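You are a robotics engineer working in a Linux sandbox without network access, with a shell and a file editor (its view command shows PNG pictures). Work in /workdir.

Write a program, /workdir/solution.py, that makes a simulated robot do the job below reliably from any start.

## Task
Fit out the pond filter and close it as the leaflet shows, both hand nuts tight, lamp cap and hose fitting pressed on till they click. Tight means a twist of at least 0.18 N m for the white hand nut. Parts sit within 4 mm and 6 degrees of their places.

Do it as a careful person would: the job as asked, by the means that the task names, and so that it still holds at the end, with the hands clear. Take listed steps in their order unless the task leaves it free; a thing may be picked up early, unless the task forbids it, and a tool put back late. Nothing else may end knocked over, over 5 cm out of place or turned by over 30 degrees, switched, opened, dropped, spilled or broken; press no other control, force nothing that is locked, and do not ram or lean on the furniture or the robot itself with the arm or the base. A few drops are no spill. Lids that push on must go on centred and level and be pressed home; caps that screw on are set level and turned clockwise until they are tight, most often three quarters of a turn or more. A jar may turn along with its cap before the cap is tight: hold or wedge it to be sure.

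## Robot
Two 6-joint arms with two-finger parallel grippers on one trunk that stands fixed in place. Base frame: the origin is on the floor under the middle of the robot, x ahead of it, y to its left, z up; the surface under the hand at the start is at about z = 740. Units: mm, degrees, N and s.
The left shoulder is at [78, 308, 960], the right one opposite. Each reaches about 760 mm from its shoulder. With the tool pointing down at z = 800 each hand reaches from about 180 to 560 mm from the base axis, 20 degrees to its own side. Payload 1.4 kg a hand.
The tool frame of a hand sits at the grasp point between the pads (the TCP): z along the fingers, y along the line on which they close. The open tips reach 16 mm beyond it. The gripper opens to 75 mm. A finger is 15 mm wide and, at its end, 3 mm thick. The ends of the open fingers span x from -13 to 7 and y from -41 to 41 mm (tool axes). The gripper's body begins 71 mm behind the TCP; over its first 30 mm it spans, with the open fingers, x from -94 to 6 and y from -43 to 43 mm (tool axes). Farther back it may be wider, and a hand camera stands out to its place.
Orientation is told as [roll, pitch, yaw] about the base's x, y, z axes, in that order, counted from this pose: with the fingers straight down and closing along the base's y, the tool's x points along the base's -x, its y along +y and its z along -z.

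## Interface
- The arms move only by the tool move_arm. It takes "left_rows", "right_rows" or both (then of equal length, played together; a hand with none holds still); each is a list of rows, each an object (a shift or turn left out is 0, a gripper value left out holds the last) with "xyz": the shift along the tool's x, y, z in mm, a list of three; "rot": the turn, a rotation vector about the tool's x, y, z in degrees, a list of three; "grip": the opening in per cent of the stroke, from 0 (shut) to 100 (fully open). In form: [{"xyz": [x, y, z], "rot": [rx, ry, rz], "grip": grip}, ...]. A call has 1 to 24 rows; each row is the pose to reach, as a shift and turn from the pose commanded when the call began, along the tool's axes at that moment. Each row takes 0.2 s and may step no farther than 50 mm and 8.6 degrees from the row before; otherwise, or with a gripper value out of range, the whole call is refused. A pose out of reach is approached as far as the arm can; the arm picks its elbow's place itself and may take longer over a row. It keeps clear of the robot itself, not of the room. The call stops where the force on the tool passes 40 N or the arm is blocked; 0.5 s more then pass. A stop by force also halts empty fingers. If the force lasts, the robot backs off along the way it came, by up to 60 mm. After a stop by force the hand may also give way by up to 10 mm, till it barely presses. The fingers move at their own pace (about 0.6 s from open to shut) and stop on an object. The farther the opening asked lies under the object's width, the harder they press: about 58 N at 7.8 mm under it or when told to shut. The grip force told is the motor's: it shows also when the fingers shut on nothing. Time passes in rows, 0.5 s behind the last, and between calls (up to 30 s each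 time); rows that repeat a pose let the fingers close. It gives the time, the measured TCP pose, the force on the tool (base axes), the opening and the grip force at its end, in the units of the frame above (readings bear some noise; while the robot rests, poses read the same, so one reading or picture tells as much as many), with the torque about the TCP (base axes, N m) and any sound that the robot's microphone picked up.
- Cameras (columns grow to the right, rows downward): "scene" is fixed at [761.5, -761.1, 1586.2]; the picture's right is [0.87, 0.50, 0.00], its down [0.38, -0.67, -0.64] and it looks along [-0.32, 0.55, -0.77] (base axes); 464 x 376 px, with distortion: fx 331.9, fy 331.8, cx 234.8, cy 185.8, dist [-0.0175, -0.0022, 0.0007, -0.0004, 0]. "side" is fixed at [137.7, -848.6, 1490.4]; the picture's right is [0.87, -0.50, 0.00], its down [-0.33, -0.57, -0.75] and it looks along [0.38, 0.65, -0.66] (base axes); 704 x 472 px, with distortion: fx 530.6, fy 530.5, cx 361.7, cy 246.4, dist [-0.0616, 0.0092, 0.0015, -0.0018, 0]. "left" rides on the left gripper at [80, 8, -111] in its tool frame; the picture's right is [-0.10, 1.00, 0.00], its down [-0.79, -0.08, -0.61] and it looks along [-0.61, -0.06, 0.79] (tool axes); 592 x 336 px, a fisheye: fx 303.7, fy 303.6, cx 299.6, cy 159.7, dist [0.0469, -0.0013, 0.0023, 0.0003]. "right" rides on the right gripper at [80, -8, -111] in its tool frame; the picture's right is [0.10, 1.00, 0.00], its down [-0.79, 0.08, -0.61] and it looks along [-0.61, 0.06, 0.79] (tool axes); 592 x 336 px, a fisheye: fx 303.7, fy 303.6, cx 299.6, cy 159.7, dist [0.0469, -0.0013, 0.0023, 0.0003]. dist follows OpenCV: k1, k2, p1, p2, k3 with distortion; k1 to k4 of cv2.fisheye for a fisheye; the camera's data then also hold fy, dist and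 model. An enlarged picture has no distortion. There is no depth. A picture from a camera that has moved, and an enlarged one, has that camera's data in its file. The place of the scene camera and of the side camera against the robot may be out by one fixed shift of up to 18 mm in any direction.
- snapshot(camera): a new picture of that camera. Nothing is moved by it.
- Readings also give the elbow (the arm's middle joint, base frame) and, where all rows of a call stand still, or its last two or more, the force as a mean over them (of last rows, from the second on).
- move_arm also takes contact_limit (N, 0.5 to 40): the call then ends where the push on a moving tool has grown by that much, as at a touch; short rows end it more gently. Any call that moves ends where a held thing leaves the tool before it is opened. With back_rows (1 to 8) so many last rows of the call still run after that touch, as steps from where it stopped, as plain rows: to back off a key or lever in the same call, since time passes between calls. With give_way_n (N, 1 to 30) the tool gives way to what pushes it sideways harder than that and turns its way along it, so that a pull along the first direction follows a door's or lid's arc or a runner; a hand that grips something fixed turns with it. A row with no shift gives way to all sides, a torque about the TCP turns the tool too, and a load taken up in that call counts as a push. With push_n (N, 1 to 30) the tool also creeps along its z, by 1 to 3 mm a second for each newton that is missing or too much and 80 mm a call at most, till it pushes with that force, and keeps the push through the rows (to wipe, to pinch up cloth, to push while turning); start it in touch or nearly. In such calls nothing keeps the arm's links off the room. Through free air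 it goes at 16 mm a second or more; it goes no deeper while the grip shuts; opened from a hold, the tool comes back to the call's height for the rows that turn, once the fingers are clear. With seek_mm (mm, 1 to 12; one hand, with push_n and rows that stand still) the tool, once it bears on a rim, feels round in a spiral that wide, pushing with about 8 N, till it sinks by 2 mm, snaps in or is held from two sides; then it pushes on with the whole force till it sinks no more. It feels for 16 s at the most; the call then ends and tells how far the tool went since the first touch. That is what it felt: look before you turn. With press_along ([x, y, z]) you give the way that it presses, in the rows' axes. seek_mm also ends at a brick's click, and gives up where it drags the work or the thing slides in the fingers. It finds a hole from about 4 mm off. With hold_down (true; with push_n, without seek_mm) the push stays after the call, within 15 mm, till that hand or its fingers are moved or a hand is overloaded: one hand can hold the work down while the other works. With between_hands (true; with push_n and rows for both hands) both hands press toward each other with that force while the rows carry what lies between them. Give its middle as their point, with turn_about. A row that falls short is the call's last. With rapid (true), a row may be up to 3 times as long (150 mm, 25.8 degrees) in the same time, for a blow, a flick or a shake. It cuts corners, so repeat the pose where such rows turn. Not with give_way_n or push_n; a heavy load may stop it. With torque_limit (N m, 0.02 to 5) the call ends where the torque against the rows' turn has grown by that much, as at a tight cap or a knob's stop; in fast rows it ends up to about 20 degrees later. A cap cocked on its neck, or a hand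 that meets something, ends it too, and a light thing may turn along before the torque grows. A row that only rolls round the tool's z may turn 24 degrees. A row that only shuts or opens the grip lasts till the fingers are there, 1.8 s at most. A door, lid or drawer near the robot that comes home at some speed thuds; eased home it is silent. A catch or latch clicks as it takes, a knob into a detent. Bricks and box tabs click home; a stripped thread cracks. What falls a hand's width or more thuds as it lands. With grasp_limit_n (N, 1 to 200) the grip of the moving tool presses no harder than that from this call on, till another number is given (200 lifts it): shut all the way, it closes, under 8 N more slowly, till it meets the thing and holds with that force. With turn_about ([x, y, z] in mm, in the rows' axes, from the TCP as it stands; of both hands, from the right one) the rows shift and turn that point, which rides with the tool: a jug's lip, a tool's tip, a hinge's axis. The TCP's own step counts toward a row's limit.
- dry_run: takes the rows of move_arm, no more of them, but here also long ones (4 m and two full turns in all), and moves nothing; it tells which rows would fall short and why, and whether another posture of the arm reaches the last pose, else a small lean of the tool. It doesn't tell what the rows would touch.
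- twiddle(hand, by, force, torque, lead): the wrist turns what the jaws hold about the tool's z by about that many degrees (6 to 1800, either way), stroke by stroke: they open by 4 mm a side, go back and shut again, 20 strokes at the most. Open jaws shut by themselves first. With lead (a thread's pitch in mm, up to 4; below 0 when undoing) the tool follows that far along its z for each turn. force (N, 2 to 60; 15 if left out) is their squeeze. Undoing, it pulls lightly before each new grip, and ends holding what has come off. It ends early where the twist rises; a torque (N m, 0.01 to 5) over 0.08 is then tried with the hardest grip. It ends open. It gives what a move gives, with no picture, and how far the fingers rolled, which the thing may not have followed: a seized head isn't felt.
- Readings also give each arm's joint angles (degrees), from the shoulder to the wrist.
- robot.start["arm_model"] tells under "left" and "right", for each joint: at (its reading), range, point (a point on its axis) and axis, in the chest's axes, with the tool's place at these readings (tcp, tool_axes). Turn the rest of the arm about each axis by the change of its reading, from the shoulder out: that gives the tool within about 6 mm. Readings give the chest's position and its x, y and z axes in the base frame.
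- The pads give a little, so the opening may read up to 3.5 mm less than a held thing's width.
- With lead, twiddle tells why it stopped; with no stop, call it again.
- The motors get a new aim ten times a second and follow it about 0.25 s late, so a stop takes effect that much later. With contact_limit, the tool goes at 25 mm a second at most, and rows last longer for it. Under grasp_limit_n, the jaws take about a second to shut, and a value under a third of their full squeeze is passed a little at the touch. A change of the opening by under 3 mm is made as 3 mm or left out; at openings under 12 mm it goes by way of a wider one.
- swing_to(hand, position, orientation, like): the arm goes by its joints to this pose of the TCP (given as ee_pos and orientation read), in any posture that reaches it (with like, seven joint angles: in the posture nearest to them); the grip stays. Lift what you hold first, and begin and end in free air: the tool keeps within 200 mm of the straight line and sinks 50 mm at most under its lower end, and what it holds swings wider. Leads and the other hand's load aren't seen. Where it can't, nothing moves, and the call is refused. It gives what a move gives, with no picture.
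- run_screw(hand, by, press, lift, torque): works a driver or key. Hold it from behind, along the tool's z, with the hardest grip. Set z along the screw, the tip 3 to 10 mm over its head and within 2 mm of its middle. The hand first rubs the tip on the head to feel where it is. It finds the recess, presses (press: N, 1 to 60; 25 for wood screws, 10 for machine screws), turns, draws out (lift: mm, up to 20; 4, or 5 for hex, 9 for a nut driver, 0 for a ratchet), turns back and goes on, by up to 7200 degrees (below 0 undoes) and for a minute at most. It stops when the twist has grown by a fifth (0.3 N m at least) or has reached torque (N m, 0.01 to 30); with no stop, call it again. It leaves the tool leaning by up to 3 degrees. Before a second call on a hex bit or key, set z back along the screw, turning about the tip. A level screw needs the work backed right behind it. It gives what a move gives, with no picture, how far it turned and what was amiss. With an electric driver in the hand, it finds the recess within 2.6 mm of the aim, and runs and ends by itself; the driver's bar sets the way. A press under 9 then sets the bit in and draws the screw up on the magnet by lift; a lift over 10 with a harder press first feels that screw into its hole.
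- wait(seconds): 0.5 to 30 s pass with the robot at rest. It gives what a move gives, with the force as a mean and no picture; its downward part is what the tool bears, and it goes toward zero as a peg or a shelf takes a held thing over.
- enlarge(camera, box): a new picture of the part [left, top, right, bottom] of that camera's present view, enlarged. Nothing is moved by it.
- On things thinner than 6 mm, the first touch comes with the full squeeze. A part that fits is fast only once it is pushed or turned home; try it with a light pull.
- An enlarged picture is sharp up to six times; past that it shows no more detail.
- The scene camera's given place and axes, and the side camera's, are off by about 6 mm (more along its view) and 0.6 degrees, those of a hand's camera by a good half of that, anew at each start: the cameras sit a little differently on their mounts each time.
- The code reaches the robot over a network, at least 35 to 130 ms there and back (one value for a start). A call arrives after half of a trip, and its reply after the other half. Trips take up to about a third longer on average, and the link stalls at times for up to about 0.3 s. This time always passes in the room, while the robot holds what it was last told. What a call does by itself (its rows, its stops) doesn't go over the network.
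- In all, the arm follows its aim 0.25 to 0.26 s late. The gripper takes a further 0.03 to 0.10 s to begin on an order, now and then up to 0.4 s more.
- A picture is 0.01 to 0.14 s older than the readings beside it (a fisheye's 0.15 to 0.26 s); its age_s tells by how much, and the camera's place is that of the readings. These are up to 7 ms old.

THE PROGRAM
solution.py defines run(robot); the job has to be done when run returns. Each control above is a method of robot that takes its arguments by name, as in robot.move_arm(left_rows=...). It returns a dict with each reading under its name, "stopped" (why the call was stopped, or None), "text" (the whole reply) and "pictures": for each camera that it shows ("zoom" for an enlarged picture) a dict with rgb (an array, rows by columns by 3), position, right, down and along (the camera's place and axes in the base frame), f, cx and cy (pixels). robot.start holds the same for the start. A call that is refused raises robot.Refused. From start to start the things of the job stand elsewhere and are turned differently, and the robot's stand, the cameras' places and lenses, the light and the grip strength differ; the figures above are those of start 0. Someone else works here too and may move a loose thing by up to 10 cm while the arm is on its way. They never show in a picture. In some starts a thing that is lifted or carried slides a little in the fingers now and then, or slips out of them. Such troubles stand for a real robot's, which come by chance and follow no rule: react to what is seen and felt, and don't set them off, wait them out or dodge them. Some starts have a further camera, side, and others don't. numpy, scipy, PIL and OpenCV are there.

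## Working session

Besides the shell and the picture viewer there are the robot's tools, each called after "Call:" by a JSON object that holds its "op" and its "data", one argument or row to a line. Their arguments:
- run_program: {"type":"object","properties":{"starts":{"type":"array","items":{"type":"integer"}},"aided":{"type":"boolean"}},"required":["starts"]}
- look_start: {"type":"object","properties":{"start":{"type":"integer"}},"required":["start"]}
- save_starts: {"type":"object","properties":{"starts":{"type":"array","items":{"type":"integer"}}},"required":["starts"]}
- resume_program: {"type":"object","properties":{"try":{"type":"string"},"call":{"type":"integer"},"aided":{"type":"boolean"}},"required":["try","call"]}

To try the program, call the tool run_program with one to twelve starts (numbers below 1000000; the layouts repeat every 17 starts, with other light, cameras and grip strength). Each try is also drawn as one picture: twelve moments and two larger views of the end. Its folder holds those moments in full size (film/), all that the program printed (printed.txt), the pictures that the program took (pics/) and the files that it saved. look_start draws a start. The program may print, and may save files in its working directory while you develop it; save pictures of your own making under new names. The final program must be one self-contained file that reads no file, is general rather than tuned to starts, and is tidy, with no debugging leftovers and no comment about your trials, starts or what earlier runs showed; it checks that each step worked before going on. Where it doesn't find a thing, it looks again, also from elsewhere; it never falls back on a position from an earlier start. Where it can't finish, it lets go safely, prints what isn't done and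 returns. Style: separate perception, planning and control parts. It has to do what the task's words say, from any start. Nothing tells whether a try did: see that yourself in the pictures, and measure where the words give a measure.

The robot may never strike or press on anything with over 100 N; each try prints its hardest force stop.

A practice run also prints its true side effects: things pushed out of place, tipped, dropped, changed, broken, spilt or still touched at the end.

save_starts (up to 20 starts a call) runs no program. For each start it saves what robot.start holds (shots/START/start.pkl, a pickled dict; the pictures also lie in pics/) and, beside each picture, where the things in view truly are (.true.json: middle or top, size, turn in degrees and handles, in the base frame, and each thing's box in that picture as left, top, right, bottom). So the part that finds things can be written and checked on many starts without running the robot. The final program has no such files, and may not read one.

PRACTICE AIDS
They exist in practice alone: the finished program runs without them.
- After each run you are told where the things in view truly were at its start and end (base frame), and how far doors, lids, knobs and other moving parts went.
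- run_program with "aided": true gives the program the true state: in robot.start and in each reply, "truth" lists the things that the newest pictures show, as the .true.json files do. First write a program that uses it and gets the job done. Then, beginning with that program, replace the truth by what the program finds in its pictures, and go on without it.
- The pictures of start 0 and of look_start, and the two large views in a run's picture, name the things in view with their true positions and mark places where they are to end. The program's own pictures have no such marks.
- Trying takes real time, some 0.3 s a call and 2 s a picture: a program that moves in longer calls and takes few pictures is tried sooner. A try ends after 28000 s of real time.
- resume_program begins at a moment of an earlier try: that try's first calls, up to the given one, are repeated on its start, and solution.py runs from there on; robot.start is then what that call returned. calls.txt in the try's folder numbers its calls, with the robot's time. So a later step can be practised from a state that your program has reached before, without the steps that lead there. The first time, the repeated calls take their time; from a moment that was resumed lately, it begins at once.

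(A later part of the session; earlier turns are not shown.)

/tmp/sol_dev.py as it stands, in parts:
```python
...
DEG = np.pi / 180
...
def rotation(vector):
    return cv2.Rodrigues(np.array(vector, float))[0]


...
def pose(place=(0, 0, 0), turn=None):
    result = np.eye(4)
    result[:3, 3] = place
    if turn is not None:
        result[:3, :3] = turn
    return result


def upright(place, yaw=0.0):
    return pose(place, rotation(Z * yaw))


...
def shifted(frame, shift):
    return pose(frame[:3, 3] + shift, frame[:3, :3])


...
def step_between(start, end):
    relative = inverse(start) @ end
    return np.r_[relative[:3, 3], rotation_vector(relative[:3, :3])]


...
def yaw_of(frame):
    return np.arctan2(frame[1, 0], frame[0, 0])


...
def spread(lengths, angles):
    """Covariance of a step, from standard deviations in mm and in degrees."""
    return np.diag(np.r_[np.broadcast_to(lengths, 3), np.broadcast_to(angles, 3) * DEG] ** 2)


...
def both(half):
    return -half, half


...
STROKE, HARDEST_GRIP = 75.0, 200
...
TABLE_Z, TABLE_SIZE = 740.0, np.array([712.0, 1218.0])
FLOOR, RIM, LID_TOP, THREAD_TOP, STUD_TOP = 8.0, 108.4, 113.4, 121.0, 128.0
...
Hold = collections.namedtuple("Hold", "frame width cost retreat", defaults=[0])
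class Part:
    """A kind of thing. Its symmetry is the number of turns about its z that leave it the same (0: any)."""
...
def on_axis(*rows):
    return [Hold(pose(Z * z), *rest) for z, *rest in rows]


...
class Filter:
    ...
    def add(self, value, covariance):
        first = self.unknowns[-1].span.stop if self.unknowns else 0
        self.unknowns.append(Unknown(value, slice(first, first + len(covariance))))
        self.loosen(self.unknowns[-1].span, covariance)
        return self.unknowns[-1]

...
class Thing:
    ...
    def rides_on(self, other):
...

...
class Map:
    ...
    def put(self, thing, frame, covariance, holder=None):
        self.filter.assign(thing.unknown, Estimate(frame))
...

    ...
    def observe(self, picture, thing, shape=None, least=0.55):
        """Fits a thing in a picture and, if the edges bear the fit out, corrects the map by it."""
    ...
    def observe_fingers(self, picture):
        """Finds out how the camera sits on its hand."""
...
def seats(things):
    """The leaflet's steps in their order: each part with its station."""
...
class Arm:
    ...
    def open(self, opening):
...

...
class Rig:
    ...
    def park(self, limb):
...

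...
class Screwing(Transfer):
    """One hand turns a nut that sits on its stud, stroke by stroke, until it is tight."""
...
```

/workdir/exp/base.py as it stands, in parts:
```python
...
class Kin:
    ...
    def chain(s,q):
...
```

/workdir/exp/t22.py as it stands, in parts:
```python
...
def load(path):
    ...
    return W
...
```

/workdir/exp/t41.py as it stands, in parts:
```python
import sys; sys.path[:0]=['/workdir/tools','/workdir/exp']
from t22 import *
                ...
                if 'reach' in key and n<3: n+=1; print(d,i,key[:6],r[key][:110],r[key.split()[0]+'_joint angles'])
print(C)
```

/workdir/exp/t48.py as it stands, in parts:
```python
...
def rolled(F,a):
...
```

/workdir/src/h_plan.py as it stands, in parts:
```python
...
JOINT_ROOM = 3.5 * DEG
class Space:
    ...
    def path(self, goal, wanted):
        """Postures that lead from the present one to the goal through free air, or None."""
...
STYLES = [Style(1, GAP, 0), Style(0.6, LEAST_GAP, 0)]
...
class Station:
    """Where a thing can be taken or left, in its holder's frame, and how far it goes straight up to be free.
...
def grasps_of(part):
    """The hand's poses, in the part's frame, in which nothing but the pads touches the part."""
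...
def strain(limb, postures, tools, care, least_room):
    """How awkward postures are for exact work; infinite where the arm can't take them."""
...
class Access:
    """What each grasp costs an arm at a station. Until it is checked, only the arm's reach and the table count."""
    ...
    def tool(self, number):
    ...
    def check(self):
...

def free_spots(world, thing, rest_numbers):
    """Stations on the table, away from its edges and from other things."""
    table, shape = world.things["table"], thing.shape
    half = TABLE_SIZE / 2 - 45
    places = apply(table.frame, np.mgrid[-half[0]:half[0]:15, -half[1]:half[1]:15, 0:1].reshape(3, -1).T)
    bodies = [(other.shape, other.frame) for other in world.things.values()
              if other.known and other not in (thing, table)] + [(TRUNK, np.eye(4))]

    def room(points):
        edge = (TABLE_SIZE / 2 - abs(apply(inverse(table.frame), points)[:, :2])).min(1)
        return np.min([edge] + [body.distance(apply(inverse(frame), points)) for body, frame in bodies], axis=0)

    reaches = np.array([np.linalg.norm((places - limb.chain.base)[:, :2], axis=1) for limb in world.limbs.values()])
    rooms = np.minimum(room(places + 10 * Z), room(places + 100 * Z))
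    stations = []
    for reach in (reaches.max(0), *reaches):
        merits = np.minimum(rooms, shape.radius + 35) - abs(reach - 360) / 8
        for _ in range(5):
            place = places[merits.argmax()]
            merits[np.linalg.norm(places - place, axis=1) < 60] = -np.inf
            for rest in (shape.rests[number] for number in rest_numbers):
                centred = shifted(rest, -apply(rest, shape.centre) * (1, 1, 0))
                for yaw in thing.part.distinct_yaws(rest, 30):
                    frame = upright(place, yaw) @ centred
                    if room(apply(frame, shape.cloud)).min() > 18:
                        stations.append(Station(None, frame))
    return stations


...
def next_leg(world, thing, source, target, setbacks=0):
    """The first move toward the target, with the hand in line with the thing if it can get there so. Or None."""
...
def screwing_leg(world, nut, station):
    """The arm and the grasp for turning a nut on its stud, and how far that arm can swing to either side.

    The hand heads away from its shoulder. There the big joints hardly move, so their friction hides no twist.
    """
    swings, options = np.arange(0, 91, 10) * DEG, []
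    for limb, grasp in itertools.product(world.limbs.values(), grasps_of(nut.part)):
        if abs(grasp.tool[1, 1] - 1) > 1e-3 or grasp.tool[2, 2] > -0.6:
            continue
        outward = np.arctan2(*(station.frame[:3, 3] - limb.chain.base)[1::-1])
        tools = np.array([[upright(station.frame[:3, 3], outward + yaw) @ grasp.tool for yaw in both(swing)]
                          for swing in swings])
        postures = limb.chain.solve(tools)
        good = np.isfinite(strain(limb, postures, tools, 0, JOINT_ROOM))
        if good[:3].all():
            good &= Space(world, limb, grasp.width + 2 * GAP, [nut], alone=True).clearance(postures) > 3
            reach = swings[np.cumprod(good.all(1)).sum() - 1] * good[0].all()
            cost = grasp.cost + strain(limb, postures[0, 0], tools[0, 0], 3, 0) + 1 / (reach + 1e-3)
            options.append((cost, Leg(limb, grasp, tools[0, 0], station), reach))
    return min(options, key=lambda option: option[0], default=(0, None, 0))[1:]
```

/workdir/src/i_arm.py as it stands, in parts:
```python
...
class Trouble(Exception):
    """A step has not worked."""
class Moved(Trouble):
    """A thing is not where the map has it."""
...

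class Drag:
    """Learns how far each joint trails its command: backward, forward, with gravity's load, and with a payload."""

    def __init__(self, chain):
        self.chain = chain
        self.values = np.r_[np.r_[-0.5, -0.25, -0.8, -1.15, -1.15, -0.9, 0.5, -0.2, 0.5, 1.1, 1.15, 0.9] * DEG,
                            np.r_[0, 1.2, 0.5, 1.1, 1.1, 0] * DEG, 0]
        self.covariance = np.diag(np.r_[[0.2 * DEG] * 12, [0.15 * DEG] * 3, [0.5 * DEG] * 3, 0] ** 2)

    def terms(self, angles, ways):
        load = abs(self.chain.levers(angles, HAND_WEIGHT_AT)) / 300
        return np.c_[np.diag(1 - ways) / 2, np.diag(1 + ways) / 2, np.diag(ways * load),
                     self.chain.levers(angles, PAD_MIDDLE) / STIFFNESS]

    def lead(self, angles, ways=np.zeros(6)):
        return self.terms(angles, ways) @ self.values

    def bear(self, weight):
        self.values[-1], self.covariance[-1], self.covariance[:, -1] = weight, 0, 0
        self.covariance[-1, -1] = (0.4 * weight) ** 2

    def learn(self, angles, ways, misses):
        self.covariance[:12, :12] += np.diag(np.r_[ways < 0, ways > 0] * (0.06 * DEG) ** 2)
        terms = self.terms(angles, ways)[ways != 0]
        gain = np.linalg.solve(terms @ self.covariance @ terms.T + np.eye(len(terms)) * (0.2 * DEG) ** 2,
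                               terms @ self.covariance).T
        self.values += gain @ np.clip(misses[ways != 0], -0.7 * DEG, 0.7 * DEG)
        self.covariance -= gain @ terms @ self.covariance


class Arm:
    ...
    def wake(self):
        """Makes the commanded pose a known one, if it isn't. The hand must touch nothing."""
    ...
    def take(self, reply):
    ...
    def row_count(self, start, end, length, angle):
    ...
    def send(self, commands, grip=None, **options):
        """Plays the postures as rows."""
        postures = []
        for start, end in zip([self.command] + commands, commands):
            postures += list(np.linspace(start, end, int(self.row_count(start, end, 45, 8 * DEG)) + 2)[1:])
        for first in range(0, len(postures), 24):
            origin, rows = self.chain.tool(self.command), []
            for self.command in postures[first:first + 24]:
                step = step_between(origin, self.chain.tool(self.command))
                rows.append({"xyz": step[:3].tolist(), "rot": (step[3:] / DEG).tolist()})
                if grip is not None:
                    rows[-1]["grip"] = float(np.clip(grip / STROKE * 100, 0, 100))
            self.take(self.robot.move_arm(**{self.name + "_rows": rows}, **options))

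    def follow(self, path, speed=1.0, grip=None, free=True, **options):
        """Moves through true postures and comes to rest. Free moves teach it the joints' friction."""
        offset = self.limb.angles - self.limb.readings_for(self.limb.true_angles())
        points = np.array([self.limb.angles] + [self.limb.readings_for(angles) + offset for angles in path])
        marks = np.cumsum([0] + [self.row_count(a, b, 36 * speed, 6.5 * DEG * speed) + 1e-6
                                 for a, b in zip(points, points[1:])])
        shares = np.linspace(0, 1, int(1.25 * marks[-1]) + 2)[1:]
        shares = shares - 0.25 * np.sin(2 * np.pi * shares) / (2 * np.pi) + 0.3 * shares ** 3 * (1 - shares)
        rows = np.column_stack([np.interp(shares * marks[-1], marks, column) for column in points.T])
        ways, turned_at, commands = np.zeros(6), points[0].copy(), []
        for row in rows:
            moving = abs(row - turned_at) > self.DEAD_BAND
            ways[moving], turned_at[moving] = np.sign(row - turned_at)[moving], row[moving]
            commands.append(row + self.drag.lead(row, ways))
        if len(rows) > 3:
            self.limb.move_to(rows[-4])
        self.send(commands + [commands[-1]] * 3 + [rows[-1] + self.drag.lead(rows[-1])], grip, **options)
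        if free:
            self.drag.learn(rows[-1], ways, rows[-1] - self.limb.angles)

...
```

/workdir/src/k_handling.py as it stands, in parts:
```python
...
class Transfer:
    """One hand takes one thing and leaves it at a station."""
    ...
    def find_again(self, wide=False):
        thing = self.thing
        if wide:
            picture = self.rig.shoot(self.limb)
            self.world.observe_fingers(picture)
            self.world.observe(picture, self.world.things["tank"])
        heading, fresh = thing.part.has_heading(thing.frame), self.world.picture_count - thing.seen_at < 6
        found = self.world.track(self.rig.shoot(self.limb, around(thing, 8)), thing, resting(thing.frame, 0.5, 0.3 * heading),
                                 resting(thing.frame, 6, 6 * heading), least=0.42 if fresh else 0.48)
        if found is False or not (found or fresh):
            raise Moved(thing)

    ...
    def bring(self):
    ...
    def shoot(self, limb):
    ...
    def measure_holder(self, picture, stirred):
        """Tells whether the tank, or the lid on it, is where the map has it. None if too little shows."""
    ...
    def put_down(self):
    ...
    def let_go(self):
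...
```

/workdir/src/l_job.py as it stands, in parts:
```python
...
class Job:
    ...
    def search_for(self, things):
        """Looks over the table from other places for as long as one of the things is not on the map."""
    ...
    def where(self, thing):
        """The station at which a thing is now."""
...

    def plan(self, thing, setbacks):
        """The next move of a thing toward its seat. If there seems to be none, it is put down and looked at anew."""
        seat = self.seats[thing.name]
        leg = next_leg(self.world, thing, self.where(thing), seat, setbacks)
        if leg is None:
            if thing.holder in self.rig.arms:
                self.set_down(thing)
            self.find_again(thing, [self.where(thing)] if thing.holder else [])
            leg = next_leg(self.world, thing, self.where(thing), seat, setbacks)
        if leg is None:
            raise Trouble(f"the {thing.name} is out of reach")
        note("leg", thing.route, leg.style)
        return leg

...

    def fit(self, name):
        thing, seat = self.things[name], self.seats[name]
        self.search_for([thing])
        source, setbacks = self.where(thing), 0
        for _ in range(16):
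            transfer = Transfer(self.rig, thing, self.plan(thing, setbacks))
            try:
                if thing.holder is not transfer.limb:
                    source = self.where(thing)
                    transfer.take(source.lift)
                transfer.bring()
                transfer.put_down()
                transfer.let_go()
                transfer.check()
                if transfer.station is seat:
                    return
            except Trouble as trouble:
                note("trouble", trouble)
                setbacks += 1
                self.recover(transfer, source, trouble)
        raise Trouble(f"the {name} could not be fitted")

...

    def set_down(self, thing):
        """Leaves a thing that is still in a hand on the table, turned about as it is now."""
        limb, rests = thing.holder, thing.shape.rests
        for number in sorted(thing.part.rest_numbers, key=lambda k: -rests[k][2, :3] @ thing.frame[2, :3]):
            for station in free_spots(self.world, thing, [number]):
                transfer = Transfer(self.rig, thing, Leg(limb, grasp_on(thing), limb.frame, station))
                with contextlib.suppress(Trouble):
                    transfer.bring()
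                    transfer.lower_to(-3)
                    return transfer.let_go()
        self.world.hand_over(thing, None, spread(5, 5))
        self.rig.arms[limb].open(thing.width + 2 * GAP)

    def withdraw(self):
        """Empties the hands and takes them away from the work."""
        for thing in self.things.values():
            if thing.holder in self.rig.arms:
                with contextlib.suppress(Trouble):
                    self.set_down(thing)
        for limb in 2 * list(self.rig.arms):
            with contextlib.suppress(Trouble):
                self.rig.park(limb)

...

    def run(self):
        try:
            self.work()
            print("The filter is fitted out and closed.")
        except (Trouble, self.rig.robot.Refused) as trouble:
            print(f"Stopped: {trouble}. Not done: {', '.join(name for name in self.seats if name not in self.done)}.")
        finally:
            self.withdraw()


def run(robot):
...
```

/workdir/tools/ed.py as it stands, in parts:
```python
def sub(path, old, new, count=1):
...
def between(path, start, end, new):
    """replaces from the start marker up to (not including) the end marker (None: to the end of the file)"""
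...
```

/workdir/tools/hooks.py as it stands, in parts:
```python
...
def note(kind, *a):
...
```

```bash
cd /workdir; sed -i 's/^print(C)$//' exp/t41.py; cat > /tmp/e1.py <<'EOF'
import sys; sys.path.insert(0,'/workdir/tools')
from ed import *
# --- arm: rows that fall short or are refused
between('i_arm.py','        for first in range(0, len(postures), 24):','    def follow(self, path','''        for first in range(0, len(postures), 24):
            self.play(postures[first:first + 24], grip, **options)
            if "out of reach" in self.reply["text"]:
                self.command, self.command_is_exact = self.limb.angles, False
                self.wake()
                if self.row_count(self.limb.angles, postures[-1], 15, 6 * DEG) > 1:
                    raise Trouble("the arm does not get there")
                return

    def play(self, postures, grip, **options):
        origin, rows = self.chain.tool(self.command), []
        for posture in postures:
            step = step_between(origin, self.chain.tool(posture))
            rows.append({"xyz": step[:3].tolist(), "rot": (step[3:] / DEG).tolist()})
            if grip is not None:
                rows[-1]["grip"] = float(np.clip(grip / STROKE * 100, 0, 100))
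        try:
            reply = self.robot.move_arm(**{self.name + "_rows": rows}, **options)
        except self.robot.Refused as refusal:
            raise Trouble(f"a move was refused ({refusal})") from refusal
        self.command = postures[-1]
        self.take(reply)

''')
sub('i_arm.py','''        """Plays the postures as rows."""''','''        """Plays the postures as rows. Where one falls short, the robot keeps a command of its own and the rest is left."""''')
sub('i_arm.py','''class Drag:''','''def persist(action, *arguments):
    """Tries up to three times."""
    for _ in range(2):
        with contextlib.suppress(Trouble):
            return action(*arguments)
    return action(*arguments)


class Drag:''')
# --- screwing reach
sub('h_plan.py','''        good = np.isfinite(strain(limb, postures, tools, 0, JOINT_ROOM))
''','''        good = limb.room(postures) > np.where(swings > 31 * DEG, 3 * JOINT_ROOM, JOINT_ROOM)[:, None]
''')
sub('k_handling.py','''        thing = self.thing
        if wide:
            picture = self.rig.shoot(self.limb)
            self.world.observe_fingers(picture)
            self.world.observe(picture, self.world.things["tank"])
''','''        thing, tank = self.thing, self.world.things["tank"]
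        if wide:
            picture = self.rig.shoot(self.limb)
            self.world.observe_fingers(picture)
            if not thing.rides_on(tank):
                self.world.observe(picture, tank)
            elif self.measure_holder(picture, True) is False:
                raise Moved(tank)
''')
between('l_job.py','    def fit(self, name):','    def set_down(self, thing):','''    def carry(self, thing, target):
        """Gets a thing to a station, in as many moves as that takes."""
        self.search_for([thing])
        source, setbacks = self.where(thing), 0
        for _ in range(16):
            transfer = Transfer(self.rig, thing, persist(self.plan, thing, target, setbacks))
            try:
                if thing.holder is not transfer.limb:
                    source = self.where(thing)
                    transfer.take(source.lift)
                transfer.bring()
                transfer.put_down()
                transfer.let_go()
                transfer.check()
                if transfer.station is target:
                    return
            except Trouble as trouble:
                note("trouble", trouble)
                setbacks += 1
                persist(self.recover, transfer, source, trouble)
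        raise Trouble(f"the {thing.name} could not be put in its place")

    def stand_up(self, thing):
        """Stands a thing on a free spot if it lies where rolling a little could take it out of reach."""
        if not thing.known or is_handy(self.world, thing):
            return
        for station in free_spots(self.world, thing, [0])[:3]:
            if next_leg(self.world, thing, self.where(thing), station):
                with contextlib.suppress(Trouble):
                    self.carry(thing, station)
                return self.empty_hands()

    def tighten(self, nut):
        seat = self.seats[nut.name]
        station = Station(seat.holder, shifted(seat.local, (LID_TOP - THREAD_TOP) * Z), 24, seat.gates)
        for _ in range(5):
            leg, reach = screwing_leg(self.world, nut, station)
            if leg is None:
                raise Trouble(f"the {nut.name} is out of reach")
            note("leg", leg.limb.name, reach / DEG, np.arccos(-leg.tool[2, 2]) / DEG)
            screwing = Screwing(self.rig, nut, leg, reach)
            try:
                return screwing.run()
            except Trouble as trouble:
                note("trouble", trouble)
                persist(screwing.back_out, seat)
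                persist(self.find_again, seat.holder)
                on_stud = upright(np.r_[seat.local[:2, 3], nut.unknown.value[2, 3]], yaw_of(nut.unknown.value))
                self.world.put(nut, on_stud, spread((0.3, 0.3, 1.5), (0.3, 0.3, 10)), seat.holder)
                if isinstance(trouble, Moved) and trouble.thing is nut:
                    persist(self.find_again, nut, [self.where(nut)])
                if nut.holder is not seat.holder:
                    self.carry(nut, seat)
        raise Trouble(f"the {nut.name} could not be tightened")

''')
between('l_job.py','    def plan(self, thing, setbacks):','        if leg is None:\n            raise Trouble(f"the {thing.name} is out','''    def plan(self, thing, target, setbacks):
        """The next move of a thing toward a station. If there seems to be none, it is put down and looked at anew."""
        leg = next_leg(self.world, thing, self.where(thing), target, setbacks)
        if leg is None:
            if thing.holder in self.rig.arms:
                self.set_down(thing)
            self.find_again(thing, [self.where(thing)] if thing.holder else [])
            leg = next_leg(self.world, thing, self.where(thing), target, setbacks)
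''')
between('l_job.py','    def withdraw(self):','    def run(self):','''    def empty_hands(self):
        for thing in self.things.values():
            if thing.holder in self.rig.arms:
                with contextlib.suppress(Trouble):
                    self.set_down(thing)

    def withdraw(self):
        """Takes the hands away from the work."""
        self.empty_hands()
        for limb in 2 * list(self.rig.arms):
            with contextlib.suppress(Trouble):
                self.rig.park(limb)

    def work(self):
        if not self.things["tank"].known:
            persist(self.get_bearings)
        for name, seat in self.seats.items():
            if name not in self.done:
                note("begin", self, name)
                if name == "lid":
                    self.stand_up(self.things["hose fitting"])
                self.carry(self.things[name], seat)
                if "nut" in name:
                    self.tighten(self.things[name])
                self.done.append(name)

''')
sub('h_plan.py','''def free_spots(''','''def is_handy(world, thing):
    """Tells whether a hand gets at a lying thing with room to spare, also once it has rolled a little."""
    frame = thing.frame
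    apex = frame[:3, 3] + frame[:3, 2] * np.clip((TABLE_Z - frame[2, 3]) / frame[2, 2], -200, 200)
    for angle in (0, *both(30 * DEG)):
        station = Station(None, upright(apex, angle) @ pose(-apex) @ frame)
        accesses = [Access(world, limb, thing, station, grasps_of(thing.part), STYLES[0]) for limb in world.limbs.values()]
        for access in accesses:
            access.check()
        if not np.isfinite([access.costs for access in accesses]).any():
            return False
    return True


def free_spots(''')
EOF
python3 /tmp/e1.py; tools/build.sh tools/hooks.py; cat src/a_kinematics.py | sed -n 1,95p | grep -n "def room" -A6; cat exp/t33.py; ls runs/032_start46/state*; cat tools/replay.py | head -20
```

```text
84:    def room(self, angles):
85-        """The angle by which the posture keeps clear of the joints' limits and of a straight elbow."""
86-        return np.minimum(angles - self.limits[:, 0] - self.SHYNESS, self.limits[:, 1] - angles).min(-1)
87-
88-    def read(self, joint_readings, tool):
89-        """The posture that agrees best with the rounded readings of the joints and of the tool."""
90-        angles = (np.array(joint_readings)[self.used] * DEG - self.ZERO) * self.signs
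import sys,glob,time; sys.path[:0]=['/workdir/exp']
from t22 import *
def closed(s):
    d=f'/workdir/runs/030_start{s}'; fs=sorted(glob.glob(d+'/state_*.pkl'),key=lambda f:int(f.split('_')[-1][:-4]))
    W=load(fs[0]); T=W.things; S=seats(T)
    for n in list(S)[:15]: W.put(T[n],S[n].local,spread(1,.2),S[n].holder)
    return W,T,S
def sample(W,rng):
    T=W.things; th=T['hose fitting']
    while True:
        p=np.r_[rng.uniform(205,660),rng.uniform(-450,100),TABLE_Z]
        g=min(t.shape.distance(apply(inverse(t.frame),np.array([p+10*Z,p+105*Z]))).min() for n,t in T.items() if t.known and n not in('table','hose fitting'))
        if g>55 and np.linalg.norm(p[:2]-(60,-300))<650: break
    rest=th.shape.rests[1]; rest=shifted(rest,-apply(rest,th.shape.centre)*(1,1,0))
    W.put(th,upright(p,rng.uniform(0,6.283))@rest,spread(1,.2))
if __name__=='__main__':
  C=collections.Counter()
  for s in range(23,32):
    W,T,S=closed(s); th=T['hose fitting']; G=grasps_of(th.part); rng=np.random.default_rng(s)
    for k in range(25):
        sample(W,rng); res=None
        for i,st in enumerate(STYLES):
            A=[Access(W,l,th,Station(None,th.frame),G,st) for l in W.limbs.values()]
            for a in A: a.check()
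            ws={g.width for a in A for g,c in zip(G,a.costs) if np.isfinite(c)}
            if ws: res=(i,'ends' if ws=={48} else ''); break
        C[res]+=1
        if res is None: print(s,T['tank'].frame[:2,3].round(),th.frame[:2,3].round(),round(np.degrees(np.arctan2(th.frame[1,2],th.frame[0,2]))))
  print(C)
runs/032_start46/state_1041.pkl
runs/032_start46/state_1072.pkl
runs/032_start46/state_121.pkl
runs/032_start46/state_160.pkl
runs/032_start46/state_200.pkl
runs/032_start46/state_236.pkl
runs/032_start46/state_24.pkl
runs/032_start46/state_272.pkl
runs/032_start46/state_314.pkl
runs/032_start46/state_352.pkl
runs/032_start46/state_402.pkl
runs/032_start46/state_447.pkl
runs/032_start46/state_480.pkl
runs/032_start46/state_547.pkl
runs/032_start46/state_65.pkl
runs/032_start46/state_767.pkl
runs/032_start46/state_986.pkl
import sys; sys.path[:0]=['/workdir/tools']
import dev
from dev import *
def loadall(path):
    L=[]; f=open(path,'rb')
    while True:
        try: L.append(pickle.load(f))
        except (EOFError,pickle.UnpicklingError): return L
def events(run):
    """yields (call, method, args, kwargs, map); the caller runs them with execute()"""
    run='/workdir/runs/'+run; E=loadall(run+'/events.pkl'); s=E[0]; W=Map(s['start'],job_parts()); W.filter.covariance=s['cov']
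    for u,v in zip(W.filter.unknowns,s['values']): u.value=v
    for n,(h,p) in s['things'].items(): W.things[n].holder=W.limbs.get(h) or W.things.get(h); W.things[n].placed=p
    for n,l in W.limbs.items(): l.angles,l.play,l.opening=s['limbs'][n]
    files=sorted(glob.glob(run+'/pics/*_zoom.png'),key=lambda f:int(f.split('/')[-1].split('_')[0])); n=sum(e[1]=='picture' for e in E[1:]); files=iter(files[len(files)-n:]); P={}
    def dec(x):
        if isinstance(x,tuple) and x and isinstance(x[0],str) and x[0][0]=='@':
            return W if x[0]=='@map' else {'@limb':W.limbs,'@thing':W.things,'@picture':P}[x[0]][x[1]]
        if isinstance(x,(tuple,list)): return type(x)(dec(v) for v in x)
        return x
```

```bash
cd /workdir; cat > exp/t50.py <<'EOF'
import sys,glob,time; sys.path[:0]=['/workdir/exp']
from t22 import *
seen=set()
for d in sorted(glob.glob('/workdir/runs/0[23]*_start*'),reverse=True):
    s=int(d.split('start')[-1]); L=s%17
    if L in seen: continue
    fs=sorted(glob.glob(d+'/state_*.pkl'),key=lambda f:int(f.split('_')[-1][:-4]))
    fs=[f for f in fs if len(pickle.load(open(f,'rb'))['done'])==11]
    if not fs: continue
    seen.add(L); W=load(fs[0]); th=W.things['hose fitting']
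    if not th.known: print(L,d,'unknown'); continue
    t0=time.time(); h=is_handy(W,th); print(L,fs[0][14:],th.frame[:3,3].round(),h,round(time.time()-t0,1),end=' ')
    if not h:
        for st in free_spots(W,th,[0])[:3]:
            leg=next_leg(W,th,Station(None,th.frame),st)
            if leg: print(th.route,leg.style,round(time.time()-t0,1),end=''); break
        else: print('NO PLAN',round(time.time()-t0,1),end='')
    print(flush=True)
EOF
timeout 550 python3 exp/t50.py
```

```text
14 032_start48/state_479.pkl [ 218. -144.  760.] True 0.3 
12 032_start46/state_480.pkl [609.   5. 760.] False 0.1 NO PLAN 71.9
10 032_start44/state_493.pkl [ 265. -192.  761.] False 0.1 NO PLAN 66.7
8 032_start42/state_479.pkl [ 341. -150.  761.] True 0.4 
4 032_start38/state_509.pkl [645. -67. 760.] False 0.1 ([('right', array([ 441., -506.,  760.]), 35), ('right', array([ 245., -162.,  740.]), 52)], np.float64(29.6)) Style(reserve=0.6, gap=4, swivel=0.5235987755982988) 15.4
3 032_start37/state_485.pkl [252. -82. 740.] True 1.7 
2 032_start36/state_751.pkl [ 356. -100.  760.] True 0.3 
1 032_start35/state_544.pkl [ 336. -177.  760.] True 0.2 
0 032_start34/state_587.pkl [ 349. -194.  760.] False 0.3 ([('left', array([404.,  73., 760.]), 20), ('left', array([397.,  25., 740.]), 52)], np.float64(26.2)) Style(reserve=1, gap=5, swivel=0) 3.9
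13 030_start30/state_576.pkl [ 273. -194.  761.] True 0.3 
11 030_start28/state_541.pkl [ 232. -391.  760.] True 0.2 
9 030_start26/state_512.pkl [335. -53. 760.] True 0.4 
7 030_start24/state_600.pkl [ 247. -120.  761.] False 0.2 ([('right', array([ 449., -535.,  760.]), 3), ('right', array([ 223., -131.,  740.]), 52)], np.float64(26.2)) Style(reserve=1, gap=5, swivel=0) 3.5
6 030_start23/state_568.pkl [ 305. -185.  740.] True 1.4 
5 029_start22/state_477.pkl [ 214. -377.  760.] True 0.3 
```

```bash
cd /workdir; cat exp/t31.py; timeout 250 python3 exp/t30.py 032_start46/state_480.pkl "hose fitting" 2>&1 | cut -c1-900; ls runs/032_start46 | head -30
```

```text
import sys; sys.path[:0]=['/workdir/exp']
from t22 import *
np.set_printoptions(precision=1,suppress=True,linewidth=200)
ang=lambda g:round(np.degrees(np.arctan2(g.tool[0,2],-g.tool[2,2])))
W=load('/workdir/runs/'+sys.argv[1]); name=sys.argv[2]; T=W.things; th=T[name]; S=seats(T); G=grasps_of(th.part)
st=S[name] if sys.argv[3]=='seat' else Station(None,th.frame)
for n,t in T.items():
    if t.holder is T['tank']: print('  ',n,t.unknown.value[:3,3].round(1),end='')
print()
for l in W.limbs.values():
    a=Access(W,l,th,st,G,STYLES[0])
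    idx=list(zip(*np.nonzero(np.isfinite(a.all_costs)))); idx.sort(key=lambda ij:a.all_costs[ij])
    for i,j in idx[:int(sys.argv[4])]:
        t=a.tools[i,j]; q=l.chain.solve(t); sp=Space(W,l,G[i].width+10,[th],False,True)
        names=['trunk']+[n for n,x in T.items() if x.known and x is not th]; bodies=sp.bodies; res=[]
        for nm,b in zip(names,bodies):
            sp.bodies=[b]; c=sp.clearance(l.chain.solve(a.lifted(t,np.linspace(0,st.lift,5))))
            if c.min()<8: res.append((nm,c.round(1).tolist()))
        print(l.name,G[i].width,ang(G[i]),'lean',round(np.degrees(np.arccos(-t[2,2]))),'head',round(np.degrees(np.arctan2(t[1,0],t[0,0])))-180,np.degrees(q).round(),round(a.all_costs[i,j],1),res)
table [538.  95. 740.] 0; tank [455.  78. 739.] -88; lid [ 452. -196.  740.] -6; leaflet [687.  84. 740.] -1; rack [277.  91. 740.] 16; lamp cap [ 687. -353.  740.] 0; hose fitting [609.   5. 760.] -48; nut 1 [ 214. -321.  740.] 5; nut 2 [ 472. -408.  740.] -2; 
[[  0.1  -0.8  -0.7 609.1]
 [ -0.2  -0.7   0.7   4.8]
 [ -1.   -0.   -0.2 760.2]
 [  0.    0.    0.    1. ]]
left src reach0 277 pre 8 post 0 
    pre 23/-75:4 23/-75:3 23/-68:4 23/-60:5 23/-53:6 34/-68:3 34/-60:4 34/-53:5
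left seat reach0 302 pre 151 post 54 23/-45:16 23/-38:11 23/23:3 23/30:6 23/38:9 23/45:13 23/53:17 23/60:25 23/-45:16 23/-38:11 23/23:3 23/30:6 23/38:9 23/45:13 23/53:17 23/60:23
right src reach0 325 pre 0 post 0 
    pre 
right seat reach0 783 pre 631 post 195 23/-45:14 23/-38:10 23/-30:6 23/-23:3 23/-15:1 23/-7:0 23/0:0 23/7:0 23/15:1 23/23:3 23/30:6 23/38:9 23/45:13 23/53:18 23/-53:19 23/-45:14 23/-38:9 23/-30:6 23/-23:3 23/-15:1 23/-7:0 23/0:0 23/7:0 23/15:1 23/23:3 23/30:6 23/38:9 23/45:13 23/53:18
None None 18.280264139175415
calls.txt
events.pkl
film
film.png
log.txt
ov
pics
printed.txt
replies.pkl
solution.py
state_1041.pkl
state_1072.pkl
state_121.pkl
state_160.pkl
state_200.pkl
state_236.pkl
state_24.pkl
state_272.pkl
state_314.pkl
state_352.pkl
state_402.pkl
state_447.pkl
state_480.pkl
state_547.pkl
state_65.pkl
state_767.pkl
state_986.pkl
```

Call:
{"op": "look_start", "data": {
  "start": 46
}}

```text
time_s: 0.0
left_ee_pos: [260.9, 469.4, 992.7]
left_orientation: [0.0, 0.2, 0.7]
left_wrist_force: [0.1, 0.2, 0.2]
left_wrist_torque: [0.02, 0.02, 0.03]
left_gripper_width: 75.0
left_grasp_force: 0.1
left_joint angles: [-34.7, 5.8, 0.0, 95.6, 78.7, 90.1, -34.0]
left_elbow: [98.1, 326.9, 1223.0]
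right_ee_pos: [304.6, -131.7, 996.7]
right_orientation: [1.4, -0.2, 1.0]
right_wrist_force: [-0.1, 0.0, -0.3]
right_wrist_torque: [-0.01, -0.01, 0.05]
right_gripper_width: 75.0
right_grasp_force: 0.0
right_joint angles: [29.8, 13.1, 0.0, 86.1, 80.0, 88.9, 28.8]
right_elbow: [129.1, -260.0, 1216.9]
chest position: [0.0, 0.1, 960.0]
chest axes: [[1.0, -0.0002, 0.0], [0.0002, 1.0, 0.0], [0.0, 0.0, 1.0]]
pictures: runs/037_start46/pics/000_scene.png, runs/037_start46/pics/000_right.png, runs/037_start46/pics/000_left.png, runs/037_start46/pics/000_side.png
```

View /workdir/runs/037_start46/pics/000_side.png

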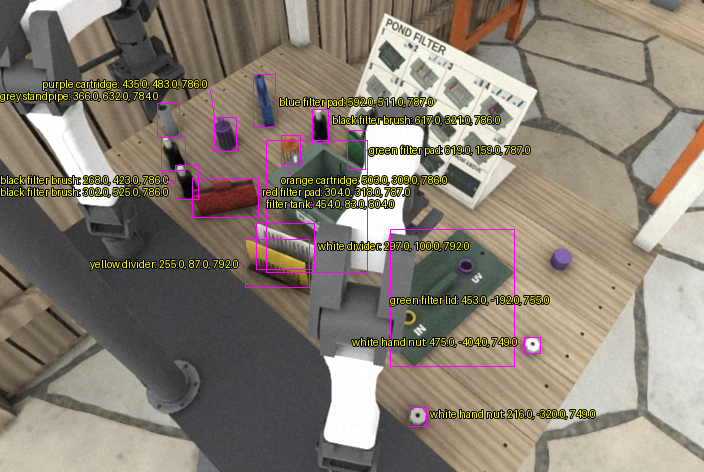

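```bash
cd /workdir; timeout 250 python3 exp/t31.py 032_start46/state_480.pkl "hose fitting" src 5 2>&1 | tail -n +2 | cut -c1-300;  timeout 250 python3 exp/t30.py 032_start44/state_493.pkl "hose fitting" 2>&1 | grep -v seat| cut -c1-500; timeout 250 python3 exp/t31.py 032_start44/state_493.pkl "hose fitting" src 5 2>&1 | tail -n +2 | cut -c1-300; cat src/a_kinematics.py | sed -n 1,88p
```

```text
left 23 -75 lean 27 head -48 [-25.  70. -44.  39. -10.  21.] 1.1 [('table', [3.1, 14.3, 25.6, 36.8, 40.0]), ('tank', [-10.1, -14.1, -7.5, -5.5, 1.3]), ('blue pad', [-9.4, -3.4, -2.1, 5.0, 14.5]), ('green pad', [1.9, 7.0, 13.7, 18.6, 23.0]), ('yellow divider', [-17.3, -15.1, -3.9, 7.4, 18.6]), ('whit
left 34 -68 lean 35 head -48 [-25.  70. -40.  28. -13.  19.] 1.6 [('table', [3.9, 15.1, 26.4, 37.6, 40.0]), ('tank', [-13.3, -9.9, -3.4, -2.7, -0.6]), ('blue pad', [-26.5, -18.8, -7.6, 3.5, 8.7]), ('red pad', [-2.5, -2.1, 3.8, 13.0, 17.9]), ('yellow divider', [-3.9, -3.9, -4.0, -2.1, 5.5]), ('white 
left 23 -68 lean 35 head -48 [-24.  63. -26.  21. -13.  20.] 1.6 [('table', [2.5, 13.7, 25.0, 36.2, 40.0]), ('tank', [-16.8, -16.8, -13.4, -10.4, -4.8]), ('blue pad', [-12.4, -12.2, -4.6, -2.2, 0.7]), ('green pad', [-7.5, 0.2, 5.7, 13.6, 17.4]), ('yellow divider', [-14.9, -14.9, -15.0, -11.1, -0.1])
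left 23 -75 lean 27 head -48 [-26.  73. -50.  41. -10.  20.] 1.7 [('table', [1.7, 13.0, 24.2, 35.5, 40.0]), ('tank', [-8.5, -9.4, -6.5, -3.6, 1.3]), ('blue pad', [-14.1, -2.9, 0.2, 5.9, 14.7]), ('red pad', [6.8, 12.7, 18.1, 21.7, 27.9]), ('green pad', [7.7, 13.3, 17.9, 25.4, 28.4]), ('yellow divider
left 34 -60 lean 42 head -48 [-25.  63. -24.  11. -16.  18.] 2.4 [('table', [3.8, 15.0, 26.3, 37.5, 40.0]), ('tank', [-10.0, -11.2, -9.9, -5.4, -5.4]), ('blue pad', [-28.3, -28.1, -23.4, -15.8, -4.5]), ('red pad', [-5.0, -1.2, 1.8, 3.0, 9.1]), ('green pad', [2.7, 8.4, 16.3, 24.8, 32.3]), ('yellow di
table [ 475. -111.  740.] -1; tank [406. -94. 740.] -92; lid [ 427. -372.  740.] 1; leaflet [ 632. -133.  740.] 0; rack [256. -15. 740.] -5; lamp cap [ 475. -548.  740.] 0; hose fitting [ 265. -192.  761.] -24; nut 1 [ 276. -538.  740.] 2; nut 2 [ 296. -597.  740.] 21; 
[[   0.2   -0.4   -0.9  265.3]
 [  -0.1   -0.9    0.4 -192.5]
 [  -1.    -0.    -0.2  760.6]
 [   0.     0.     0.     1. ]]
left src reach0 231 pre 16 post 0 
    pre 23/-82:2 23/-75:3 23/-98:3 23/-90:2 23/-82:2 23/-75:3 23/-68:4 23/-60:5 23/-53:6 34/-90:1 34/-82:2 34/-75:3 34/-68:3 34/-60:4 34/-53:5
right src reach0 580 pre 64 post 0 
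    pre 23/-82:2 23/-75:4 23/68:4 23/75:3 23/82:3 23/90:3 23/98:3 23/105:3 23/-98:1 23/-90:2 23/-82:2 23/-75:3 23/-68:4 23/-60:5 23/-53:7 23/68:3 23/75:3 23/82:2 23/90:2 23/98:1 23/105:2 34/-142:3 34/-135:2 34/-128:2 34/-120:1 34/-112:1 34/-105:1 34/-98:1 34/-90:1 34/-82:2 34/-75:3 34/-68:4 34/-60:5 34/-53:6 34/60:5 34/68:3 34/75:2 34/82:2 34/90:1 34/98:2 34/105:4 48/0:2
None None 22.92065668106079
left 23 -90 lean 12 head -24 [-70.  63. -33.  51.   9. -46.] 0.3 [('trunk', [-17.9, -6.6, 4.7, 15.9, 27.2]), ('table', [-17.9, -6.6, 4.7, 15.9, 27.2]), ('tank', [-17.9, -6.6, 4.7, 15.9, 27.2]), ('lid', [-17.9, -6.6, 4.7, 15.9, 27.2]), ('leaflet', [-17.9, -6.6, 4.7, 15.9, 27.2]), ('blue pad', [-17.9,
left 23 -98 lean 16 head -26 [-64.  59. -23.  41.  -8. -39.] 0.4 [('trunk', [-7.3, 2.8, 13.7, 24.8, 35.9]), ('table', [-7.3, 2.8, 13.7, 24.8, 35.9]), ('tank', [-7.3, -7.2, -4.8, -0.1, 6.5]), ('lid', [-7.3, 2.8, 13.7, 24.8, 35.9]), ('leaflet', [-7.3, 2.8, 13.7, 24.8, 35.9]), ('blue pad', [-7.3, 2.8, 
left 34 -90 lean 12 head -24 [-68.  69. -45.  57.   8. -44.] 0.5 [('trunk', [-17.4, -6.1, 5.1, 16.4, 27.7]), ('table', [-17.4, -6.1, 5.1, 16.4, 27.7]), ('tank', [-17.4, -8.4, -1.2, 9.7, 17.3]), ('lid', [-17.4, -6.1, 5.1, 16.4, 27.7]), ('leaflet', [-17.4, -6.1, 5.1, 16.4, 27.7]), ('blue pad', [-17.4,
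left 34 -82 lean 20 head -24 [-70.  62. -30.  44.  14. -44.] 0.7 [('trunk', [-33.6, -22.4, -11.1, 0.2, 11.5]), ('table', [-33.6, -22.4, -11.1, 0.2, 11.5]), ('tank', [-33.6, -22.4, -11.1, 0.2, 11.5]), ('lid', [-33.6, -22.4, -11.1, 0.2, 11.5]), ('leaflet', [-33.6, -22.4, -11.1, 0.2, 11.5]), ('blue pad
left 23 -82 lean 20 head -24 [-72.  58. -23.  41.  14. -46.] 0.7 [('trunk', [-32.6, -21.3, -10.0, 1.3, 12.6]), ('table', [-32.6, -21.3, -10.0, 1.3, 12.6]), ('tank', [-32.6, -21.3, -10.0, 1.3, 12.6]), ('lid', [-32.6, -21.3, -10.0, 1.3, 12.6]), ('leaflet', [-32.6, -21.3, -10.0, 1.3, 12.6]), ('blue pad
right 34 -105 lean 3 head -24 [21. 20. 48. 23.  2. 45.] 0.1 [('table', [7.4, 18.7, 29.6, 40.0, 40.0]), ('tank', [-13.0, -14.3, -8.7, -6.7, -0.3]), ('orange cartridge', [-8.7, -3.5, 1.6, 7.9, 16.5])]
right 34 -98 lean 5 head -24 [25. 16. 53. 18. -4. 49.] 0.1 [('trunk', [-5.4, 5.8, 16.9, 28.0, 39.2]), ('table', [-5.4, 5.8, 16.9, 28.0, 39.2]), ('tank', [-15.5, -13.6, -10.3, 1.0, 8.0]), ('lid', [-5.4, 5.8, 16.9, 28.0, 39.2]), ('leaflet', [-5.4, 5.8, 16.9, 28.0, 39.2]), ('blue pad', [-5.4, 5.8, 16.9
right 23 -98 lean 5 head -24 [30. 14. 57. 17. -4. 54.] 0.1 [('trunk', [-5.7, 5.4, 16.5, 27.7, 36.6]), ('table', [-5.7, 5.4, 16.5, 27.7, 36.6]), ('tank', [-5.7, -0.9, 3.4, 10.4, 18.1]), ('lid', [-5.7, 5.4, 16.5, 27.7, 36.6]), ('leaflet', [-5.7, 5.4, 16.5, 27.7, 36.6]), ('blue pad', [-5.7, 5.4, 16.5, 
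right 34 -112 lean 10 head -24 [18. 26. 43. 30.  7. 42.] 0.2 [('table', [7.1, 18.4, 29.6, 40.0, 40.0]), ('tank', [-17.2, -17.1, -14.4, -14.6, -4.9]), ('orange cartridge', [-13.6, -8.8, -1.0, -0.5, 5.6])]
right 48 0 lean 12 head -294 [ 46.  16.  54.  15. -11. -21.] 0.3 [('trunk', [0.7, 9.9, 9.9, 9.9, 12.2]), ('table', [0.7, 9.9, 9.9, 9.9, 12.2]), ('tank', [0.7, 9.9, 9.9, 9.9, 12.2]), ('lid', [0.7, 9.9, 9.9, 9.9, 12.2]), ('leaflet', [0.7, 9.9, 9.9, 9.9, 12.2]), ('blue pad', [0.7, 9.9, 9.9, 9.9, 12.2])

def turns(axis, angles):
    """Rotation matrices about one axis, for an array of angles."""
    cross = np.cross(np.eye(3), axis)
    angles = np.asarray(angles)[..., None, None]
    return np.eye(3) + np.sin(angles) * cross + (1 - np.cos(angles)) * (cross @ cross)


def wrapped(angles):
    return (angles + np.pi) % (2 * np.pi) - np.pi


class Chain:
    """An arm's kinematics. Its angles count from the posture with the upper arm up and the hand ahead."""

    ZERO = np.array([0, 0, 90, 0, 90, 0]) * DEG
    AXES = np.array([Z, Y, Y, Y, Z, X])
    TOOL = np.column_stack([-Z, Y, X])
    LEAST_BEND = 7 * DEG
    SHYNESS = np.array([0, 0, 8, 0, 0, 0]) * DEG

    def __init__(self, model, chest):
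        ranges = np.array(model["range"]) * DEG
        self.used = np.flatnonzero(ranges[:, 1] > ranges[:, 0])
        motion, points, axes = np.eye(4), [], []
        for joint, zero in zip(self.used, self.ZERO):
            point, axis = np.add(model["point"][joint], chest), unit(np.array(model["axis"][joint]))
            points.append(apply(motion, point))
            axes.append(motion[:3, :3] @ axis)
            motion = motion @ pose(point, rotation(axis * (zero - model["at"][joint] * DEG))) @ pose(-point)
        self.signs = np.sign((axes * self.AXES).sum(1))
        self.base = np.r_[points[0][:2], points[1][2]]
        wrist = (points[4][0], 0, points[5][2])
        path = [self.base, *points[1:4], wrist, wrist, apply(motion, np.add(model["tcp"], chest))]
        self.links = np.diff(path, axis=0) * [1, 0, 1]
        self.upper, self.fore = (complex(link[0], link[2]) for link in self.links[1:3])
        self.limits = np.sort((ranges[self.used] - self.ZERO[:, None]) * self.signs[:, None], axis=1)
        self.limits[2, 0] = self.LEAST_BEND - np.angle(self.upper / self.fore)

    def frames(self, angles):
        """The frames of the six joints and of the tool, for one posture or for many."""
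        angles = np.asarray(angles)
        result = np.zeros(angles.shape[:-1] + (7, 4, 4))
        result[..., 3, 3] = 1
        turn, place = np.eye(3), self.base
        for joint in range(6):
            turn = turn @ turns(self.AXES[joint], angles[..., joint])
            result[..., joint, :3, :3], result[..., joint, :3, 3] = turn, place
            place = place + turn @ self.links[joint]
        result[..., 6, :3, :3], result[..., 6, :3, 3] = turn @ self.TOOL, place
        return result

    def tool(self, angles):
        return self.frames(angles)[..., 6, :, :]

    def jacobian(self, angles):
        """The tool's step along its own axes for each joint's turn."""
        frames = self.frames(angles)
        axes = np.einsum("jab,jb->ja", frames[:6, :3, :3], self.AXES)
        shifts = np.cross(axes, frames[6, :3, 3] - frames[:6, :3, 3])
        return np.vstack([(shifts @ frames[6, :3, :3]).T, (axes @ frames[6, :3, :3]).T])

    def levers(self, angles, point):
        """How fast a point of the tool rises with each joint's turn."""
        frames = self.frames(angles)
        axes = np.einsum("jab,jb->ja", frames[:6, :3, :3], self.AXES)
        return np.cross(axes, apply(frames[6], point) - frames[:6, :3, 3])[:, 2]

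    def solve(self, tools):
        """The posture, elbow up, for one tool pose or for many. Check it with room()."""
        hand = tools[..., :3, :3] @ self.TOOL.T
        wrist = tools[..., :3, 3] - hand @ self.links[5] - self.base
        heading = np.arctan2(wrist[..., 1], wrist[..., 0])
        hand = turns(Z, -heading) @ hand
        pitch = np.arctan2(-hand[..., 2, 0], hand[..., 0, 0])
        reach = (np.hypot(wrist[..., 0], wrist[..., 1]) - self.links[0, 0] + 1j * wrist[..., 2]
                 - self.links[3, 0] * np.exp(-1j * pitch))
        cosine = (abs(reach) ** 2 - abs(self.upper) ** 2 - abs(self.fore) ** 2) / (2 * abs(self.upper * self.fore))
        elbow = np.arccos(np.clip(cosine, -1, 1)) - np.angle(self.upper / self.fore)
        shoulder = np.angle((self.upper + self.fore * np.exp(-1j * elbow)) / reach)
        return np.stack([heading, shoulder, elbow, wrapped(pitch - shoulder - elbow),
                         np.arcsin(np.clip(hand[..., 1, 0], -1, 1)), np.arctan2(-hand[..., 1, 2], hand[..., 1, 1])], -1)

    def room(self, angles):
        """The angle by which the posture keeps clear of the joints' limits and of a straight elbow."""
        return np.minimum(angles - self.limits[:, 0] - self.SHYNESS, self.limits[:, 1] - angles).min(-1)

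    def read(self, joint_readings, tool):
```

```bash
cd /workdir; cat > exp/t51.py <<'EOF'
import sys,glob,time; sys.path[:0]=['/workdir/exp']
from t48 import *
import dev
def setholds(th,extra):
    th.part=Part(th.part.shape,0,base+extra)
across=90*DEG
def ends(r): return [Hold(pose((0, 0, 24), rotation(X * across)), 48, 2, r)]
def report(W,th,F):
    G=grasps_of(th.part); out=[]
    for i,st in enumerate(STYLES):
        A=[Access(W,l,th,Station(None,F),G,st) for l in W.limbs.values()]
        for a in A: a.check()
        out.append(sum(int(np.isfinite(a.costs).sum()) for a in A))
    return out
if __name__=='__main__':
  for f in ('032_start46/state_480','032_start46/state_1041','032_start46/state_1072','032_start44/state_493','032_start38/state_509','032_start34/state_587','030_start24/state_600'):
    W=load('/workdir/runs/'+f+'.pkl'); th=W.things['hose fitting']; base=list(th.part.holds); print(f,th.frame[:3,3].round())
    for nm,extra in (('none',[]),('r9',on_axis((15,34,3,9),(36,23,3,9))+ends(9)),('r12',on_axis((15,34,3,12),(36,23,3,11))+ends(13))):
        setholds(th,extra); print('  ',nm,[report(W,th,rolled(th.frame,a*DEG)) for a in ((0,-28,28) if '10' not in f[-4:-2] else (0,))],flush=True)
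EOF
timeout 580 python3 exp/t51.py
```

```text
032_start46/state_480 [609.   5. 760.]
   none [[0, 0, 0, 0, 0, 0, 0, 0], [0, 0, 0, 0, 0, 0, 0, 0], [0, 0, 0, 0, 0, 0, 0, 0]]
   r9 [[0, 0, 0, 0, 0, 0, 0, 0], [0, 0, 0, 0, 0, 0, 0, 0], [0, 0, 0, 1, 0, 0, 0, 0]]
   r12 [[0, 0, 0, 0, 0, 0, 0, 0], [0, 0, 0, 0, 0, 0, 0, 0], [0, 0, 0, 1, 0, 0, 0, 0]]
032_start46/state_1041 [609.   4. 760.]
   none [[0, 0, 0, 0, 0, 0, 0, 0]]
   r9 [[0, 1, 0, 0, 0, 0, 0, 0]]
   r12 [[0, 1, 0, 0, 0, 0, 0, 0]]
032_start46/state_1072 [585.  -9. 760.]
   none [[0, 0, 0, 0, 0, 0, 0, 0]]
   r9 [[0, 0, 0, 0, 0, 0, 0, 0]]
   r12 [[0, 0, 0, 0, 0, 0, 0, 0]]
032_start44/state_493 [ 265. -192.  761.]
   none [[0, 0, 0, 0, 0, 0, 0, 0], [3, 8, 1, 0, 2, 0, 8, 0], [0, 0, 0, 0, 0, 0, 0, 0]]
   r9 [[0, 0, 0, 0, 0, 0, 4, 0], [12, 18, 4, 0, 11, 0, 21, 0], [1, 1, 1, 0, 0, 0, 0, 0]]
   r12 [[0, 0, 0, 0, 0, 0, 8, 0], [13, 18, 7, 1, 13, 0, 23, 0], [1, 1, 1, 0, 0, 0, 0, 0]]
032_start38/state_509 [645. -67. 760.]
   none [[0, 0, 0, 0, 0, 1, 0, 0], [0, 0, 0, 0, 0, 0, 0, 0], [0, 0, 0, 0, 0, 0, 0, 0]]
   r9 [[0, 2, 0, 2, 0, 3, 0, 0], [0, 0, 0, 0, 0, 0, 0, 0], [0, 0, 0, 0, 0, 0, 0, 0]]
   r12 [[0, 2, 0, 2, 0, 2, 0, 1], [0, 3, 0, 1, 0, 0, 2, 1], [0, 1, 0, 0, 0, 0, 0, 0]]
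032_start34/state_587 [ 349. -194.  760.]
   none [[31, 45, 44, 23, 13, 10, 13, 12], [56, 62, 1, 2, 1, 0, 14, 1], [11, 23, 0, 0, 0, 0, 0, 1]]
   r9 [[65, 83, 90, 45, 46, 26, 36, 28], [105, 113, 12, 4, 16, 5, 29, 3], [28, 41, 1, 0, 1, 0, 1, 6]]
   r12 [[64, 82, 92, 46, 50, 26, 37, 27], [105, 114, 21, 11, 20, 7, 31, 8], [28, 40, 1, 0, 1, 2, 1, 7]]
030_start24/state_600 [ 247. -120.  761.]
   none [[3, 4, 2, 4, 9, 3, 11, 0], [7, 10, 1, 0, 1, 0, 8, 0], [0, 0, 0, 0, 0, 0, 0, 0]]
   r9 [[7, 10, 8, 9, 19, 7, 26, 0], [19, 23, 3, 0, 9, 2, 22, 0], [1, 1, 0, 0, 0, 0, 0, 2]]
   r12 [[8, 10, 8, 9, 20, 7, 27, 0], [20, 23, 8, 2, 12, 3, 24, 4], [2, 3, 0, 0, 0, 1, 0, 4]]
```

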